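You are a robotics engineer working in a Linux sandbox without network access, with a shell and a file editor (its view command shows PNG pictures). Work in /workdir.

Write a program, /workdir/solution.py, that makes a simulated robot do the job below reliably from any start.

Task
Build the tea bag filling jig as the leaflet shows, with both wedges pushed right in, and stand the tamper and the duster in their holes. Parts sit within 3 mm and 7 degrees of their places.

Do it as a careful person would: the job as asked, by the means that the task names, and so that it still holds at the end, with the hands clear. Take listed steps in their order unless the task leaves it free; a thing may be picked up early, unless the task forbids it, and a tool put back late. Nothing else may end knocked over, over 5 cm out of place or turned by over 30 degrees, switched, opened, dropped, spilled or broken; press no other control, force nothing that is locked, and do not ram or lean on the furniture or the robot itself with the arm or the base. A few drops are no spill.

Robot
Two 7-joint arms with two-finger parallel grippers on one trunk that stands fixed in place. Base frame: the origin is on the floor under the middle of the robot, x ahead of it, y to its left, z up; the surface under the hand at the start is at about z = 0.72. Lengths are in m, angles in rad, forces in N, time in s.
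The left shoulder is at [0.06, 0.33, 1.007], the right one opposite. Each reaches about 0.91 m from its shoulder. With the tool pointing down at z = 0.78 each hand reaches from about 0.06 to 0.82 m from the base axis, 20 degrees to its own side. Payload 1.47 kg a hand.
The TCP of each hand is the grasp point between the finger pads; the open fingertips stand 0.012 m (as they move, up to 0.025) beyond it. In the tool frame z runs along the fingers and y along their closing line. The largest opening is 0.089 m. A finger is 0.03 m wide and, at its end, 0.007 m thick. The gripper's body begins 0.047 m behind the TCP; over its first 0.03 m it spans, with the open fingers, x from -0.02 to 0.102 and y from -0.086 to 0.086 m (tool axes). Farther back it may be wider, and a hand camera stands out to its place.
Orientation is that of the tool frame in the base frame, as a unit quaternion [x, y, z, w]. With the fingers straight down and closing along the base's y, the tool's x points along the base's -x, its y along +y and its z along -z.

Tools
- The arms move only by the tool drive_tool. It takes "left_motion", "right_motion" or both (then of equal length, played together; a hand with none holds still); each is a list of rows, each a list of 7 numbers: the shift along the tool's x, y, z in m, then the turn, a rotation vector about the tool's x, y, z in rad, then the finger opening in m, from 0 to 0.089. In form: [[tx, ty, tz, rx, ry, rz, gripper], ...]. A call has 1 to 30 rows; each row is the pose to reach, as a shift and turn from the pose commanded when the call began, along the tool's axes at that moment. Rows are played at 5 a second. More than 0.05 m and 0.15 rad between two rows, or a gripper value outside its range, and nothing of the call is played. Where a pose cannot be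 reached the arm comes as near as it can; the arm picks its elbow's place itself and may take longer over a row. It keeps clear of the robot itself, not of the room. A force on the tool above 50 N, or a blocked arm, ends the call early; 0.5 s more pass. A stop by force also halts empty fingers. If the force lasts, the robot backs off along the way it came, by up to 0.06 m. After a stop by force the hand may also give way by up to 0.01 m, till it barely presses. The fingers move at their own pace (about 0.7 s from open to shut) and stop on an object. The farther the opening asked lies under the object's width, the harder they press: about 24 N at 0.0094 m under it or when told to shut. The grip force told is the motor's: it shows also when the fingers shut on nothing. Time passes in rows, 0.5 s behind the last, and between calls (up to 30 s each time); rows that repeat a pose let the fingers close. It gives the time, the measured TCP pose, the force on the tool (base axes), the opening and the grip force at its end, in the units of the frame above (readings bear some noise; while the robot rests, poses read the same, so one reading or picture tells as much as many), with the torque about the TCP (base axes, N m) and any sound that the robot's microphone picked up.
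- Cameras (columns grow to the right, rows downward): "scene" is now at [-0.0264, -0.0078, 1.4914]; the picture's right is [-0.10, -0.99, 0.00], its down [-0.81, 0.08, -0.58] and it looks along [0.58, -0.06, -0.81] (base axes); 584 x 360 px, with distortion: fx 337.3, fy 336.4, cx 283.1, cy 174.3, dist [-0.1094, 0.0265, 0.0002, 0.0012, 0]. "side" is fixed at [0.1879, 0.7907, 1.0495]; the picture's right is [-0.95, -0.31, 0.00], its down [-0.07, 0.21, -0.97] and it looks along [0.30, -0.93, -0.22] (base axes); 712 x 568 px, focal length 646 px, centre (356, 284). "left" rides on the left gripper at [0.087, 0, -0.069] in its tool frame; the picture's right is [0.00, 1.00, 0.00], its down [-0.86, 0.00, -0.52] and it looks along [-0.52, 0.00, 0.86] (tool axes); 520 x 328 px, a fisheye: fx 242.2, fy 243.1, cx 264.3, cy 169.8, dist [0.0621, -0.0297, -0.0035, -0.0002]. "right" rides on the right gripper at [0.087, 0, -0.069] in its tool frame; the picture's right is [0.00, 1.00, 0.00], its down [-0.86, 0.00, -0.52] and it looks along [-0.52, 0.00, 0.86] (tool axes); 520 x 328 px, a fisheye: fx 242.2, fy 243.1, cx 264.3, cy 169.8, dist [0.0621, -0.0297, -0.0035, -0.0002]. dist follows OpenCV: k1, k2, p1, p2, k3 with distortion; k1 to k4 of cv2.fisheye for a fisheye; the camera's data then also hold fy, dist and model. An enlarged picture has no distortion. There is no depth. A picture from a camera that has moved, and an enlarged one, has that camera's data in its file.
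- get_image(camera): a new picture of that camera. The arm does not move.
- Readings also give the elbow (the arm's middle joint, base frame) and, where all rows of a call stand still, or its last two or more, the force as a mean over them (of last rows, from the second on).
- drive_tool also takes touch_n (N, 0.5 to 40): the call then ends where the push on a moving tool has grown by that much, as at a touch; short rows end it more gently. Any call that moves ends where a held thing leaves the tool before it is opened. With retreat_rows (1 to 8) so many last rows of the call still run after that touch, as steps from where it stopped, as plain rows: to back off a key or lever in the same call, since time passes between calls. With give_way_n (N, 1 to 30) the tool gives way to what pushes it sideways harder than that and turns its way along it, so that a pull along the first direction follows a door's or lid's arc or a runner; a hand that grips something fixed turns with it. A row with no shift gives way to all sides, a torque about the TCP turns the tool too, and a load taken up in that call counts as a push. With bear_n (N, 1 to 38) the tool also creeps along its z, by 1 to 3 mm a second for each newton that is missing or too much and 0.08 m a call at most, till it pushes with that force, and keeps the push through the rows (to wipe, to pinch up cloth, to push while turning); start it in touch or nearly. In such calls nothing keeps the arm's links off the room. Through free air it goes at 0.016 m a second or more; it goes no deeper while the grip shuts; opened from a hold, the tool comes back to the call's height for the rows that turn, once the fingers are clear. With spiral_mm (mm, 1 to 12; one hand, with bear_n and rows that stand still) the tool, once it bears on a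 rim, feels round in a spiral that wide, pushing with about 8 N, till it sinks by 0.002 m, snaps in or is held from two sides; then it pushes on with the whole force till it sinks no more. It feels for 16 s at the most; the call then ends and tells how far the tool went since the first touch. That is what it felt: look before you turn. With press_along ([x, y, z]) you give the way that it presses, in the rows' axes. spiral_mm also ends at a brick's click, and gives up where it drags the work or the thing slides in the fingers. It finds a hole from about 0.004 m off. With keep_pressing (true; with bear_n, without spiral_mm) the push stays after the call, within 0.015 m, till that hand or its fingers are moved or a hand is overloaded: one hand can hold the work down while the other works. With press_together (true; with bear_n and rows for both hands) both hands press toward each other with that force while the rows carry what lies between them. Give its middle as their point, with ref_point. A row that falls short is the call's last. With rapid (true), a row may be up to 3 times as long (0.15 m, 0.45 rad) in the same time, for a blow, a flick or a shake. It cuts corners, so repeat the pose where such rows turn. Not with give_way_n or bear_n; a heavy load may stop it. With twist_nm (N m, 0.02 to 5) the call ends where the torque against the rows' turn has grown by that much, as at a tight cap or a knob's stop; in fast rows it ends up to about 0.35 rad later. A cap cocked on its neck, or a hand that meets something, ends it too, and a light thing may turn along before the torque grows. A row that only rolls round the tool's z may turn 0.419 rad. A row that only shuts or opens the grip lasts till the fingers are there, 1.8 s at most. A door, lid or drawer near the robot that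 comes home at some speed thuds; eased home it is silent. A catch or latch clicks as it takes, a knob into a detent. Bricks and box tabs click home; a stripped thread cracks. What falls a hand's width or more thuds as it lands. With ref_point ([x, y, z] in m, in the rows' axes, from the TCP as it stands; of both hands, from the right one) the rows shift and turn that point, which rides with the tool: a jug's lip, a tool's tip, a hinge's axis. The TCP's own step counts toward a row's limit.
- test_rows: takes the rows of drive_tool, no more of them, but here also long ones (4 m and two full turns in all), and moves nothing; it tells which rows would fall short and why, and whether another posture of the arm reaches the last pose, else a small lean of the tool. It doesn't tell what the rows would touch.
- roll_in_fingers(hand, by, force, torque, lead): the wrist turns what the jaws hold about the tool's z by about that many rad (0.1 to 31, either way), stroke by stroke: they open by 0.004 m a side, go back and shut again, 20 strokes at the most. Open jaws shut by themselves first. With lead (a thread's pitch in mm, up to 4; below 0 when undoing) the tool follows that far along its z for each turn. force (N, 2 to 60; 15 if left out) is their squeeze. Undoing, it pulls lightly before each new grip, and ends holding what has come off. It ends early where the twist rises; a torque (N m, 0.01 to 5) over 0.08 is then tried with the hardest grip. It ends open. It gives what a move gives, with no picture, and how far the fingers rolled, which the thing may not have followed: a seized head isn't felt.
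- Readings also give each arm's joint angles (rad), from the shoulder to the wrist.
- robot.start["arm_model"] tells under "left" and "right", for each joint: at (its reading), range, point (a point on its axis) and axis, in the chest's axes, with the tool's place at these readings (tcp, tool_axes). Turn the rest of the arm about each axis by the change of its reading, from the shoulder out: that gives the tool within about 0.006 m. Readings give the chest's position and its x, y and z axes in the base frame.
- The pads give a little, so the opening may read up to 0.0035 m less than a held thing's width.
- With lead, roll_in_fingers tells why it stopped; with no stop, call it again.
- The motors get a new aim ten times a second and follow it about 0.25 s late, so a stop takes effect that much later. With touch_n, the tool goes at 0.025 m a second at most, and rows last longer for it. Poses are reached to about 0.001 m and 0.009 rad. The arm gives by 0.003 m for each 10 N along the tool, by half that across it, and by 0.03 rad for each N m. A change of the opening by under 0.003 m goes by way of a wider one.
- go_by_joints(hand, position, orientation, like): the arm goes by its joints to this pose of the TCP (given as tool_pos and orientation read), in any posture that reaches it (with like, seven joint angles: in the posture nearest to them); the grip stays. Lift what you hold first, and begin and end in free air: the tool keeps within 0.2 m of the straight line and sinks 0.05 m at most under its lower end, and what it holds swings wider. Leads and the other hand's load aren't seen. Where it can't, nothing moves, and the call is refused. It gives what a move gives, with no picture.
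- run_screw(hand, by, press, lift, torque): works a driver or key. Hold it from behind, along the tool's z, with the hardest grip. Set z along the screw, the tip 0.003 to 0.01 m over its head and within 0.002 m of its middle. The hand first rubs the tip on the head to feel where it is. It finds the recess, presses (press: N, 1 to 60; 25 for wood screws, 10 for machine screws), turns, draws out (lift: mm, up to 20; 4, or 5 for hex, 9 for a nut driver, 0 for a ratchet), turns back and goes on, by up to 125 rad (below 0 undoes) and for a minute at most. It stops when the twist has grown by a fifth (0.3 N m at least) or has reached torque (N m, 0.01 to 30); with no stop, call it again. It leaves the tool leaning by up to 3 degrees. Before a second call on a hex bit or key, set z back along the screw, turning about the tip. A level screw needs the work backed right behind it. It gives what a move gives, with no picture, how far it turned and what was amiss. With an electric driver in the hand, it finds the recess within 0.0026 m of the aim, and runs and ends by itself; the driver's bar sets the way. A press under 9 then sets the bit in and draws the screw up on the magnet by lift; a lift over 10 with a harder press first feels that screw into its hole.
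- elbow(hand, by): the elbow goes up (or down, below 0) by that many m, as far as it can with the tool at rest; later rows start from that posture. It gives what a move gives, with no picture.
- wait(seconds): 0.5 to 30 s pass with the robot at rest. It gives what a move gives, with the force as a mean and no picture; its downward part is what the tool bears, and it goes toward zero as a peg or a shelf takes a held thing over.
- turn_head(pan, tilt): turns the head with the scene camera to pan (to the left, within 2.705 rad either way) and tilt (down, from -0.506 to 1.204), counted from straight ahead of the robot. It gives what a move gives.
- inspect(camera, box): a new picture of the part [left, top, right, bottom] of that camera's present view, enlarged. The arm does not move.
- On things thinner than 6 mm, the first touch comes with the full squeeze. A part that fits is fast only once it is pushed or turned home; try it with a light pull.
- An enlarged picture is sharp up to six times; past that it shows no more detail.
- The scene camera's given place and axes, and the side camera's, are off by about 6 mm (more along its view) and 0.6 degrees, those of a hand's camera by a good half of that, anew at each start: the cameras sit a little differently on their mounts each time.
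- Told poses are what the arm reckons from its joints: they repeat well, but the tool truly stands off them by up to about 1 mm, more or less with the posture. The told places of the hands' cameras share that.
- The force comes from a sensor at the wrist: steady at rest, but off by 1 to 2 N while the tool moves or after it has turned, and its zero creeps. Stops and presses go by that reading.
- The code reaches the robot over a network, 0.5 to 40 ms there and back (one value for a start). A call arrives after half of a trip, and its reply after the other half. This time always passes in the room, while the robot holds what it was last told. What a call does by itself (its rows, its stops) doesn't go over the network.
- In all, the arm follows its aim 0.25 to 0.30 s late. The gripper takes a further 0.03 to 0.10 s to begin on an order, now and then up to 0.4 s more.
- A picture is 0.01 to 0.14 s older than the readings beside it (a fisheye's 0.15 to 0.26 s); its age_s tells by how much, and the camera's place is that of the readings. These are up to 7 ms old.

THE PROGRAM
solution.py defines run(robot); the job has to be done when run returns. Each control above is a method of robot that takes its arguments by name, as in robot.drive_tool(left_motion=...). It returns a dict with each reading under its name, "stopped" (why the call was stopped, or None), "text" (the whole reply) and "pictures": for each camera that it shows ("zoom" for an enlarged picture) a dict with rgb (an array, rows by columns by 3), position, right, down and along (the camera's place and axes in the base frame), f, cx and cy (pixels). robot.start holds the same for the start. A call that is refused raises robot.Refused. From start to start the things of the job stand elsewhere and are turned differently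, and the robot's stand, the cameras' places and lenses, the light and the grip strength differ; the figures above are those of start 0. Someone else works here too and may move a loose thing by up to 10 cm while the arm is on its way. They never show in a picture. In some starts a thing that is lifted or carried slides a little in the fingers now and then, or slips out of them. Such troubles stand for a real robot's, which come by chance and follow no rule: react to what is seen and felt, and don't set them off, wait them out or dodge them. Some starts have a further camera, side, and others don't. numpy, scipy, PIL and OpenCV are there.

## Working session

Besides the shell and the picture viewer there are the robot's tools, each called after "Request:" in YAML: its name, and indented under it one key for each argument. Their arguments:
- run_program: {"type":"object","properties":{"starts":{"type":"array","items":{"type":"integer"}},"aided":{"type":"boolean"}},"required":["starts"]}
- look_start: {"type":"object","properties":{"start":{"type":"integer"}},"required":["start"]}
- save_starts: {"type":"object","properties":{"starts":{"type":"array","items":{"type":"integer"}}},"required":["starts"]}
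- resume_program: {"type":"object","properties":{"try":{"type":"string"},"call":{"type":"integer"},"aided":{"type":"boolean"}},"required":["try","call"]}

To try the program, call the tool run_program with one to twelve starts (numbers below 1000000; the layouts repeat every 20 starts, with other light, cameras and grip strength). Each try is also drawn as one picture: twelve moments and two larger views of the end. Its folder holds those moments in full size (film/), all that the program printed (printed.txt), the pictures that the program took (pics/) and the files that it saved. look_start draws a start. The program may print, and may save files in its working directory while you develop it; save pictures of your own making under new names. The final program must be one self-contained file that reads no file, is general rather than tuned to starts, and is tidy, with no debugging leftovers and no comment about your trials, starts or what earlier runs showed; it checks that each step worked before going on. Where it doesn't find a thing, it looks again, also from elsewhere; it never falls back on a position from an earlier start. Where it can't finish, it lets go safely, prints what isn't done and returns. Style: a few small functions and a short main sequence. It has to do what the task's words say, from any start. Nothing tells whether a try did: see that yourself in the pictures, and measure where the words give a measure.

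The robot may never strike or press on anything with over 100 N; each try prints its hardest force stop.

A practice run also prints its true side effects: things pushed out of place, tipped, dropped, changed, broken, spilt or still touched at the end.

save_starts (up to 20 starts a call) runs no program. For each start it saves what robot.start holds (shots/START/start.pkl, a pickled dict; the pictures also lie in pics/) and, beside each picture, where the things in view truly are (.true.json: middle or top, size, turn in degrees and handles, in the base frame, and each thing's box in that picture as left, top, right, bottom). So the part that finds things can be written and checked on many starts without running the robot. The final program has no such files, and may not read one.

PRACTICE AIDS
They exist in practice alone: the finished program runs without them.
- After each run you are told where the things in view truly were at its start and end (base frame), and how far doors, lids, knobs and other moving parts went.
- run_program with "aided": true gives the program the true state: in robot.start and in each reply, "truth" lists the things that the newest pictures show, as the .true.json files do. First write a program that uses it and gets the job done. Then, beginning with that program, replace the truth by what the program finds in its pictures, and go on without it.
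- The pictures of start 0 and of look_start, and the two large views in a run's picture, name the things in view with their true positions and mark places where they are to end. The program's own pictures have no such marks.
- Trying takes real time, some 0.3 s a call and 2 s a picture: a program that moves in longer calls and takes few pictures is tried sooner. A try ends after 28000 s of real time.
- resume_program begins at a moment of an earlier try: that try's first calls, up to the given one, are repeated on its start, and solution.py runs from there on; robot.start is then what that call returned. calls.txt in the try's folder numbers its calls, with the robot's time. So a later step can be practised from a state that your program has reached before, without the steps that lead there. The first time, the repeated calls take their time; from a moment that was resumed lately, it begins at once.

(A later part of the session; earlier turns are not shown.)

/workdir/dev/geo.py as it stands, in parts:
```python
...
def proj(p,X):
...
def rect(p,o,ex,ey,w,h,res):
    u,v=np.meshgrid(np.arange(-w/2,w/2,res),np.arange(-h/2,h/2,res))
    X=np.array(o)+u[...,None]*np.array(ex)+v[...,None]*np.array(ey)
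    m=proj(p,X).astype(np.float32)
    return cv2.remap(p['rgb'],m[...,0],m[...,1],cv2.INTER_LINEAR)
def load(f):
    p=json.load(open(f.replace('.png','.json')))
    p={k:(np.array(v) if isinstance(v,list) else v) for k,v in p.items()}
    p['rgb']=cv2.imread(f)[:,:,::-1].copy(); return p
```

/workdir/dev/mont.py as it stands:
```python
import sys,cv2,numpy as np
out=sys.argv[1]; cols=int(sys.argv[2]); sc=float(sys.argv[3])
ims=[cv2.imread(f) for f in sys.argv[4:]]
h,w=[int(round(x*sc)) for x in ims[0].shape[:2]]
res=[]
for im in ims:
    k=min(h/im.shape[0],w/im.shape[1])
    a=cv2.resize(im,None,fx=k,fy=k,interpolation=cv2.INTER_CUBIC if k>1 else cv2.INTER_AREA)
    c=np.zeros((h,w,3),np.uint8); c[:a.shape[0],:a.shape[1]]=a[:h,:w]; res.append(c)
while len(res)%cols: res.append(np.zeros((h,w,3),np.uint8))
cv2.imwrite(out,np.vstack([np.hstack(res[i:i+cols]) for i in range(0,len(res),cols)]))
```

Request:
run_program:
  starts: [0]
  aided: true

```text
start 0: the program ran to its end; ended at 40 s after 42 calls; force stops 0; side effects: none; picture: runs/004_start0/film.png
truly, at the start (base frame, m): jig base middle [0.59, -0.115, 0.732], turned -90.0 degrees; bag holder middle [0.378, -0.13, 0.757], turned 71.0 degrees; bag holder middle [0.468, -0.508, 0.757], turned 53.0 degrees; bag holder middle [0.48, -0.412, 0.757], turned 1.0 degrees; bag holder middle [0.411, -0.39, 0.757], turned -128.0 degrees; upright middle [0.555, -0.452, 0.783], turned -43.0 degrees; upright middle [0.56, -0.361, 0.783], turned -163.0 degrees; funnel bar middle [0.46, -0.14, 0.726], turned -93.0 degrees; locking wedge middle [0.368, -0.038, 0.729], turned -65.0 degrees; locking wedge middle [0.372, 0.143, 0.729], turned 78.0 degrees; leaf funnel middle [0.436, 0.147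, 0.757], turned -40.0 degrees; leaf funnel middle [0.629, 0.268, 0.761], turned -86.0 degrees; leaf funnel middle [0.598, 0.138, 0.757], turned 79.0 degrees; leaf funnel middle [0.425, 0.27, 0.757], turned -105.0 degrees; leaf tamper middle [0.632, -0.445, 0.771], turned -90.0 degrees; leaf duster middle [0.632, -0.5, 0.772], turned -90.0 degrees
truly, at the end (base frame, m): jig base middle [0.59, -0.115, 0.732], turned -90.0 degrees; bag holder middle [0.378, -0.13, 0.757], turned 71.0 degrees; bag holder middle [0.468, -0.508, 0.757], turned 53.0 degrees; bag holder middle [0.48, -0.412, 0.757], turned 1.0 degrees; bag holder middle [0.411, -0.39, 0.757], turned -128.0 degrees; upright middle [0.555, -0.452, 0.783], turned -43.0 degrees; upright middle [0.56, -0.361, 0.783], turned -163.0 degrees; funnel bar middle [0.46, -0.14, 0.726], turned -93.0 degrees; locking wedge middle [0.368, -0.038, 0.729], turned -65.0 degrees; locking wedge middle [0.372, 0.143, 0.729], turned 78.0 degrees; leaf funnel middle [0.436, 0.147, 0.757], turned -40.0 degrees; leaf funnel middle [0.629, 0.268, 0.761], turned -86.0 degrees; leaf funnel middle [0.598, 0.138, 0.757], turned 79.0 degrees; leaf funnel middle [0.425, 0.27, 0.757], turned -105.0 degrees; leaf tamper middle [0.632, -0.445, 0.771], turned -90.0 degrees; leaf duster middle [0.632, -0.5, 0.772], turned -90.0 degrees
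 mm [-0.1  0.   0. ] rot [0. 0. 0.] None [ 0.07 -0.65  0.03  2.51  0.02  1.28  1.98] t 7.3
0.0888
go left [0.3497 0.3002 1.    ] err mm [0.1 0.  0. ] rot [0. 0. 0.] None [ 0.07 -0.65  0.03  2.51  0.02  1.28  1.98] t 8.4
go left [0.3498 0.3002 1.    ] err mm [-0.1  0.   0. ] rot [0. 0. 0.] None [ 0.07 -0.65  0.03  2.51  0.02  1.28  1.98] t 9.2
0.0547
go left [0.3497 0.3002 1.    ] err mm [0.1 0.  0. ] rot [0. 0. 0.] None [ 0.07 -0.65  0.03  2.51  0.02  1.28  1.98] t 10.3
go left [0.3498 0.3002 1.    ] err mm [-0.1  0.   0. ] rot [0. 0. 0.] None [ 0.07 -0.65  0.03  2.51  0.02  1.28  1.98] t 11.1
0.03
go left [0.3497 0.3002 1.    ] err mm [0.1 0.  0. ] rot [0. 0. 0.] None [ 0.07 -0.65  0.03  2.51  0.02  1.28  1.98] t 12.4
go left [0.3498 0.3002 1.    ] err mm [0. 0. 0.] rot [0. 0. 0.] None [ 0.07 -0.65  0.03  2.51  0.02  1.28  1.98] t 13.2
0.0
jgo left [0.35 0.3  1.  ] like [ 0.1  -0.65  0.    2.51 -0.    1.27 -2.72] 0.0 got [ 0.14 -0.65 -0.03  2.52 -0.02  1.27 -2.7 ] err [-0.1 -0.2  0.1] [-0.004  -0.0006 -0.0018] None dt 6.2
go left [0.3499 0.2998 1.0001] err mm [ 0.   0.3 -0.2] rot [-0.     0.     0.002] None [ 0.14 -0.65 -0.03  2.52 -0.02  1.27 -2.7 ] t 20.8
go left [0.3499 0.3001 0.9999] err mm [0. 0. 0.] rot [0. 0. 0.] None [ 0.14 -0.65 -0.03  2.52 -0.02  1.27 -2.7 ] t 21.6
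0.0888
go left [0.3499 0.3001 0.9999] err mm [0. 0. 0.] rot [0. 0. 0.] None [ 0.14 -0.65 -0.03  2.52 -0.02  1.27 -2.7 ] t 23.0
go left [0.3499 0.3001 0.9999] err mm [0. 0. 0.] rot [0. 0. 0.] None [ 0.14 -0.65 -0.03  2.52 -0.02  1.27 -2.7 ] t 23.8
0.0
jgo right [ 0.454 -0.372  0.972] like [-0.09 -0.45  0.    2.54 -0.04  0.77 -3.01] 0.0 got [-0.08 -0.44 -0.02  2.54 -0.05  0.78 -3.  ] err [-0.3 -0.5  0.3] [-0.0002  0.0048  0.0017] None dt 2.1
jgo right [ 0.487 -0.308  0.952] like [ 0.15 -0.22  0.    2.36 -0.31  0.88 -1.9 ] 0.0 got [ 0.14 -0.22  0.01  2.36 -0.31  0.88 -1.9 ] err [ 0.1 -0.5  0.3] [-0.0024 -0.0007 -0.0012] None dt 2.0
jgo right [ 0.596 -0.425  0.986] like [-0.22  0.92  0.    0.6   0.11  2.15 -2.93] 0.0 got [-0.25  0.93  0.08  0.6   0.05  2.15 -2.91] err [0.2 0.5 0.5] [-0.0011 -0.0003 -0.001 ] None dt 2.8
jgo right [ 0.4  -0.33  1.05] like [ 0.   -0.47  0.    2.25  0.    1.36 -2.14] 0.0 got [-0.01 -0.47  0.01  2.25  0.    1.36 -2.15] err [-0.3  0.  -0.1] [-0.0026  0.0037  0.0029] None dt 2.7
jgo left [0.3  0.4  1.05] like [-0.28 -0.8   0.    2.46 -0.    1.49 -2.43] 0.0 got [-0.23 -0.8  -0.03  2.46 -0.02  1.48 -2.4 ] err [-0.2  0.3  0.2] [ 0.001  -0.0018  0.0016] None dt 1.4
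```

```bash
cd /workdir; cat >> dev/geo.py <<'EOF'
def grid(p,o,ex,ey,xr,yr,res,step=0.01,lab=2):
    "picture rectified on a plane, with a grid; labels in mm"
    u,v=np.meshgrid(np.arange(xr[0],xr[1],res),np.arange(yr[0],yr[1],res))
    X=np.array(o)+u[...,None]*np.array(ex)+v[...,None]*np.array(ey)
    m=proj(p,X).astype(np.float32)
    im=cv2.remap(p['rgb'],m[...,0],m[...,1],cv2.INTER_CUBIC)[:,:,::-1].copy()
    im=(255*(im/255.)**0.7).astype(np.uint8)
    ov=im.copy()
    for k in range(int(np.ceil(xr[0]/step)),int(xr[1]/step)+1):
        c=int(round((k*step-xr[0])/res)); cv2.line(ov,(c,0),(c,im.shape[0]),(0,255,0),1)
    for k in range(int(np.ceil(yr[0]/step)),int(yr[1]/step)+1):
        c=int(round((k*step-yr[0])/res)); cv2.line(ov,(0,c),(im.shape[1],c),(0,255,0),1)
    im=cv2.addWeighted(im,0.75,ov,0.25,0)
    for k in range(int(np.ceil(xr[0]/step)),int(xr[1]/step)+1):
        if k%lab==0: cv2.putText(im,str(round(k*step*1000)),(int((k*step-xr[0])/res)-8,12),0,0.4,(0,0,255),1)
    for k in range(int(np.ceil(yr[0]/step)),int(yr[1]/step)+1):
        if k%lab==0: cv2.putText(im,str(round(k*step*1000)),(0,int((k*step-yr[0])/res)+4),0,0.4,(0,0,255),1)
    return im
EOF
cat > dev/m2.py <<'EOF'
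import sys; sys.path.insert(0,'dev')
from geo import *
S=pickle.load(open('runs/004_start0/shots.pkl','rb'))
ims=[]
for n in ['gf89','gf55','gf30','gf0','gs89','gs0']:
    p=S[n]; t,R=p['tool']
    if n[1]=='f': ims.append(grid(p,t,R[:,1],R[:,2],(-0.11,0.11),(-0.2,0.04),0.0004))
    else: ims.append(grid(p,t,R[:,0],R[:,2],(-0.08,0.14),(-0.2,0.04),0.0004))
cv2.imwrite('v/m.png',np.vstack([np.hstack(ims[:3]),np.hstack(ims[3:])]))
EOF
python dev/m2.py; cd runs/004_start0;  python ../../dev/mont.py ../../v/m2.png 3 1.0 upright_side.png upright_side2.png upright_top.png s_tools.png own30.png own0.png scene_r.png scene_l.png scene_u.png
```

```text
(no output)
```

View /workdir/v/m.png

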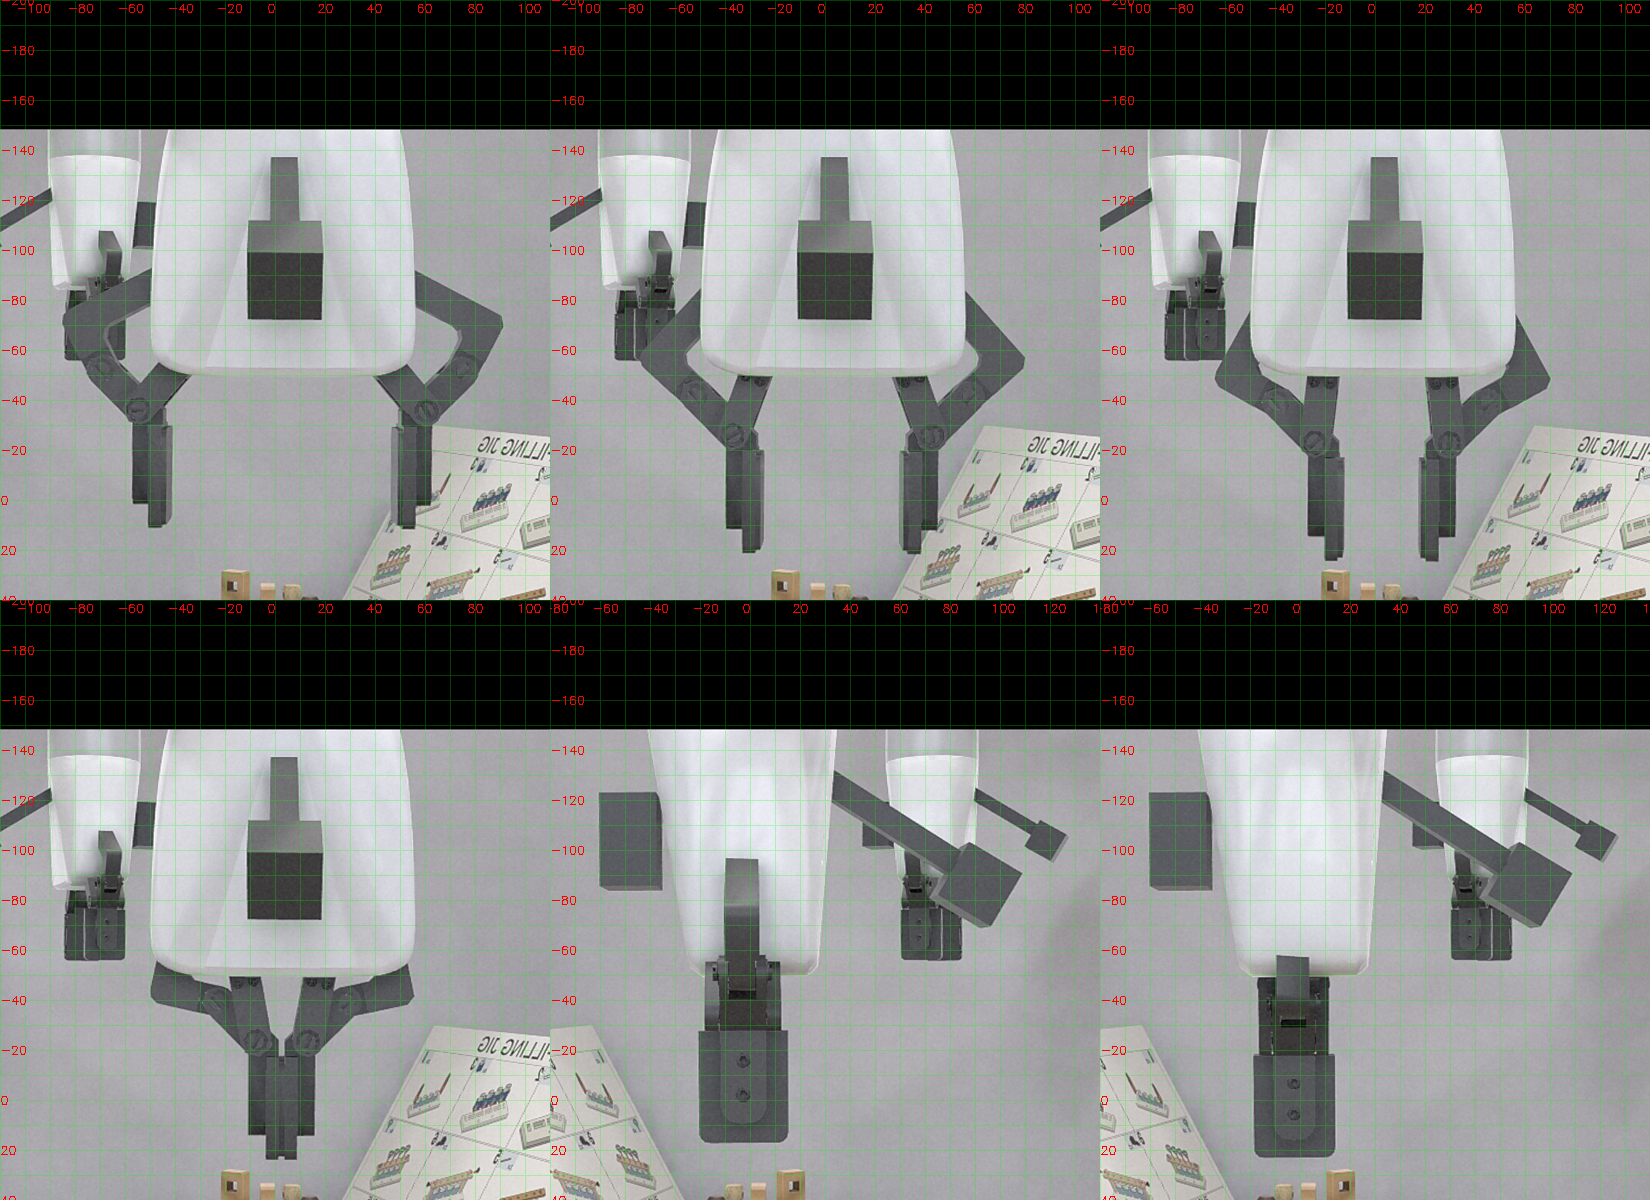

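View /workdir/v/m2.png

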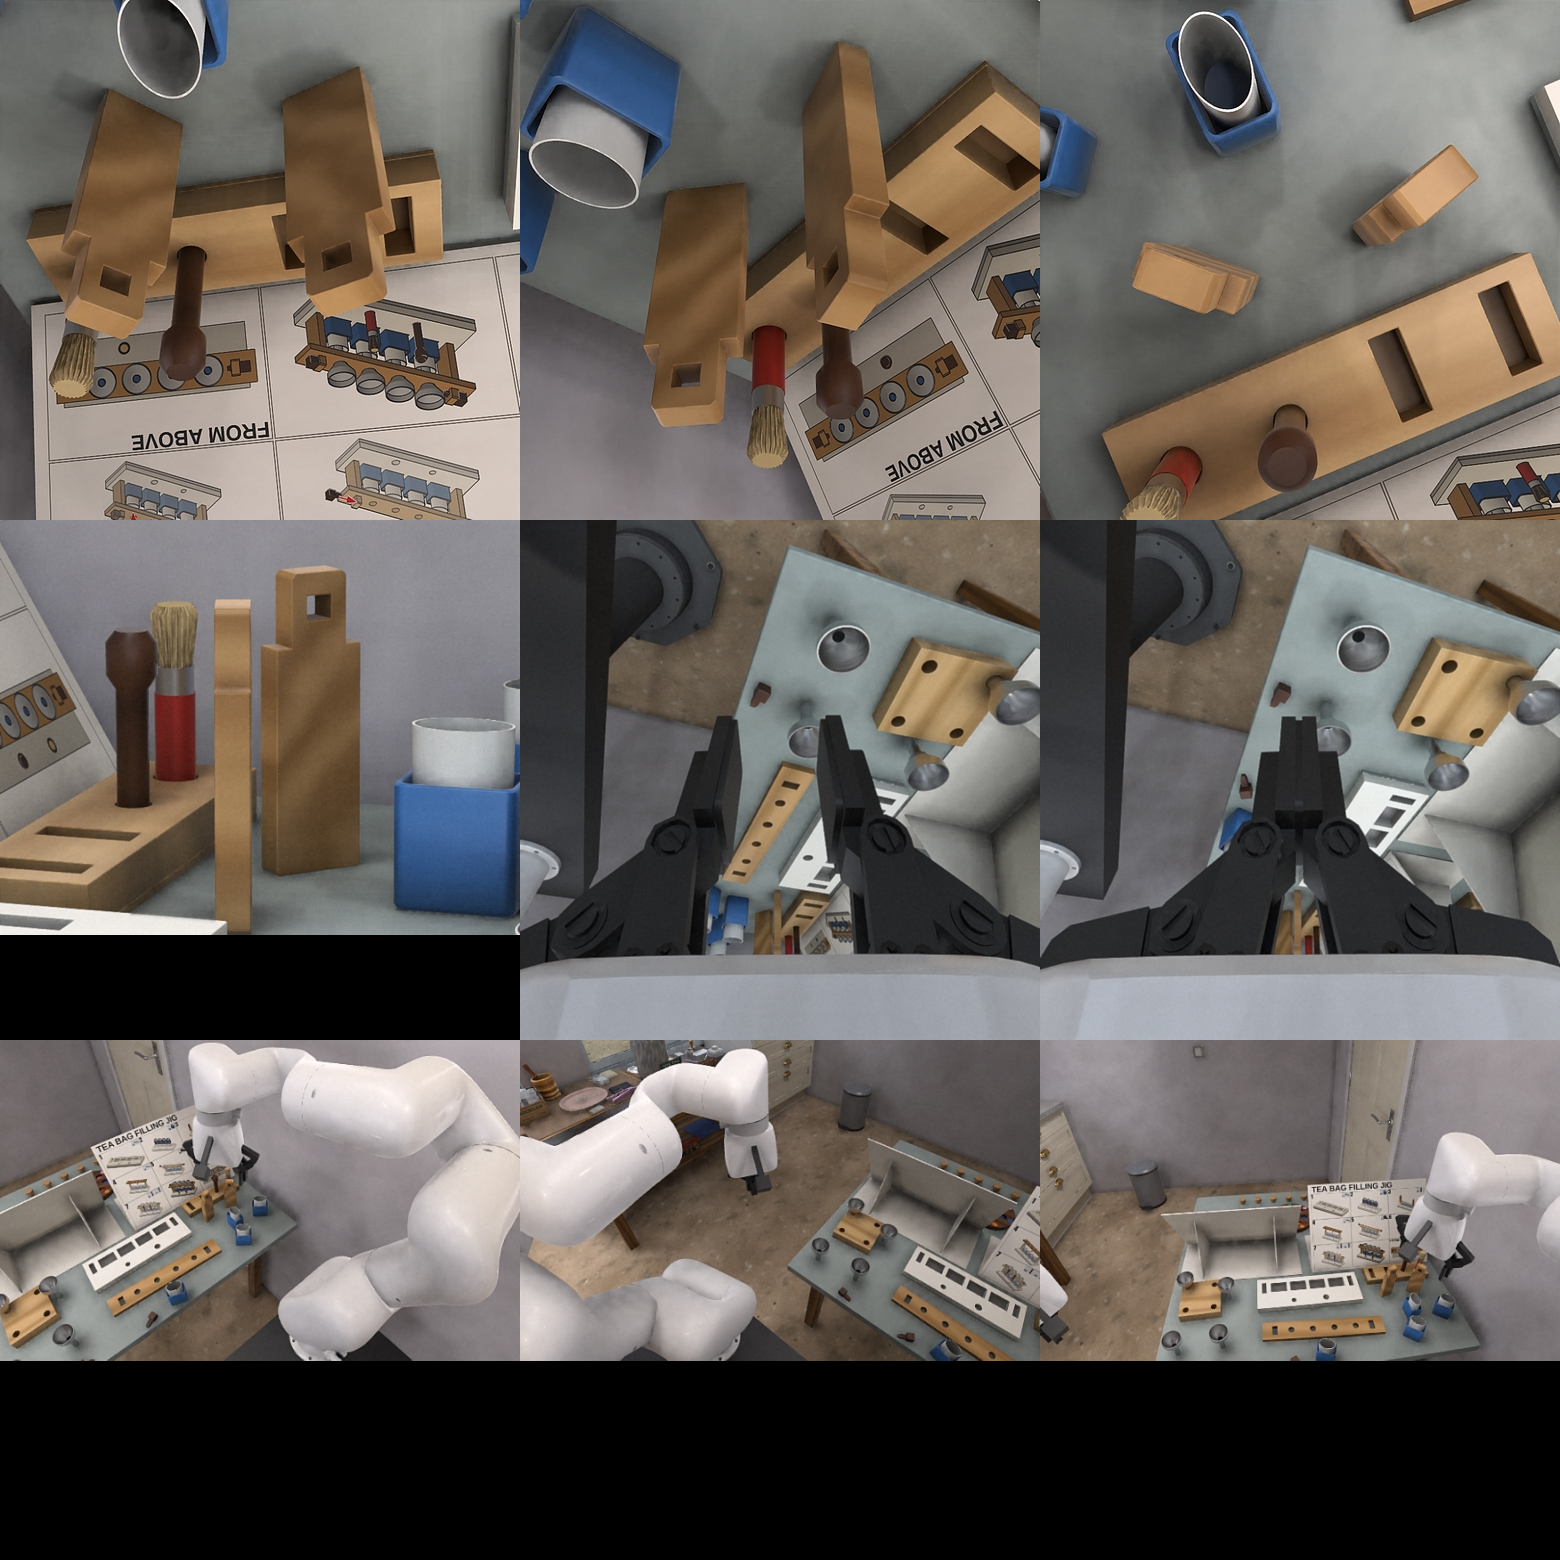

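```bash
cd /workdir; cat > dev/m3.py <<'EOF'
import sys; sys.path.insert(0,'dev')
from geo import *
S=pickle.load(open('runs/004_start0/shots.pkl','rb')); S3=pickle.load(open('runs/003_start0/shots.pkl','rb'))
def u(a): a=np.radians(a); return np.array([np.cos(a),np.sin(a),0])
Z=np.array([0,0,-1.])
def side(p,c,xr,yr,res,step=0.005):
    d=np.array(c)-p['position']; e=np.array([d[1],-d[0],0]); e/=np.linalg.norm(e)
    return grid(p,c,e,Z,xr,yr,res,step)
ims=[]
ims.append(side(S3['s_funnel'],[0.425,0.27,0.72],(-0.035,0.035),(-0.1,0.015),0.00015))
ims.append(side(S['s_tools'],[0.632,-0.445,0.72],(-0.02,0.04),(-0.115,0.0),0.00015))
ims.append(grid(S['s_tools'],np.array([0.555,-0.452,0.72])-u(-43)*0.007,u(47),Z,(-0.045,0.035),(-0.14,0.0136),0.0002,0.005))
h=min(i.shape[0] for i in ims)
row1=np.hstack([i[:h] for i in ims])
ims=[grid(S3['wedge_top'],[0.372,0.143,0.73],u(78),u(-12),(-0.028,0.028),(-0.022,0.022),0.00009,0.002,5),
 grid(S3['holder_top'],[0.378,-0.13,0.77],u(71),u(-19),(-0.034,0.034),(-0.027,0.027),0.00011,0.005)]
h=min(i.shape[0] for i in ims)
row2=np.hstack([i[:h] for i in ims]); w=max(row1.shape[1],row2.shape[1])
pad=lambda a:np.pad(a,((0,0),(0,w-a.shape[1]),(0,0)))
cv2.imwrite('v/m.png',np.vstack([pad(row1),pad(row2)]))
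# room
for n in ['scene_r','scene_u']: print(n,{k:v for k,v in S[n].items() if k!='rgb'})
a=rect(S['scene_u'],[0.6,-0.1,0.72],[0,-1,0],[-1,0,0],1.3,1.0,0.002)
cv2.imwrite('v/m2.png',np.vstack([grid(S['scene'],[0,0,0.72],[0,-1,0],[-1,0,0],(-0.45,0.8),(-1.05,-0.25),0.0013,0.05),grid(S['scene_r'],[0,0,0.0],[0,-1,0],[-1,0,0],(-0.45,0.8),(-1.05,-0.25),0.0013,0.05)[200:]]))
EOF
python dev/m3.py
```

```text
scene_r {'position': array([-0.0372, -0.0546,  1.5037]), 'right': array([-0.6445, -0.7646,  0.    ]), 'down': array([-0.5481,  0.462 , -0.6972]), 'along': array([ 0.5331, -0.4494, -0.7168]), 'f': 337.3, 'cx': 283.1, 'cy': 174.3, 'fy': 336.4, 'dist': array([-0.1094,  0.0265,  0.0002,  0.0012,  0.    ]), 'model': 'radial', 'age_s': 0.047}
scene_u {'position': array([-0.0093, -0.0093,  1.5214]), 'right': array([-0.1001, -0.995 ,  0.    ]), 'down': array([-0.5628,  0.0566, -0.8247]), 'along': array([ 0.8205, -0.0825, -0.5656]), 'f': 337.3, 'cx': 283.1, 'cy': 174.3, 'fy': 336.4, 'dist': array([-0.1094,  0.0265,  0.0002,  0.0012,  0.    ]), 'model': 'radial', 'age_s': 0.04}
```

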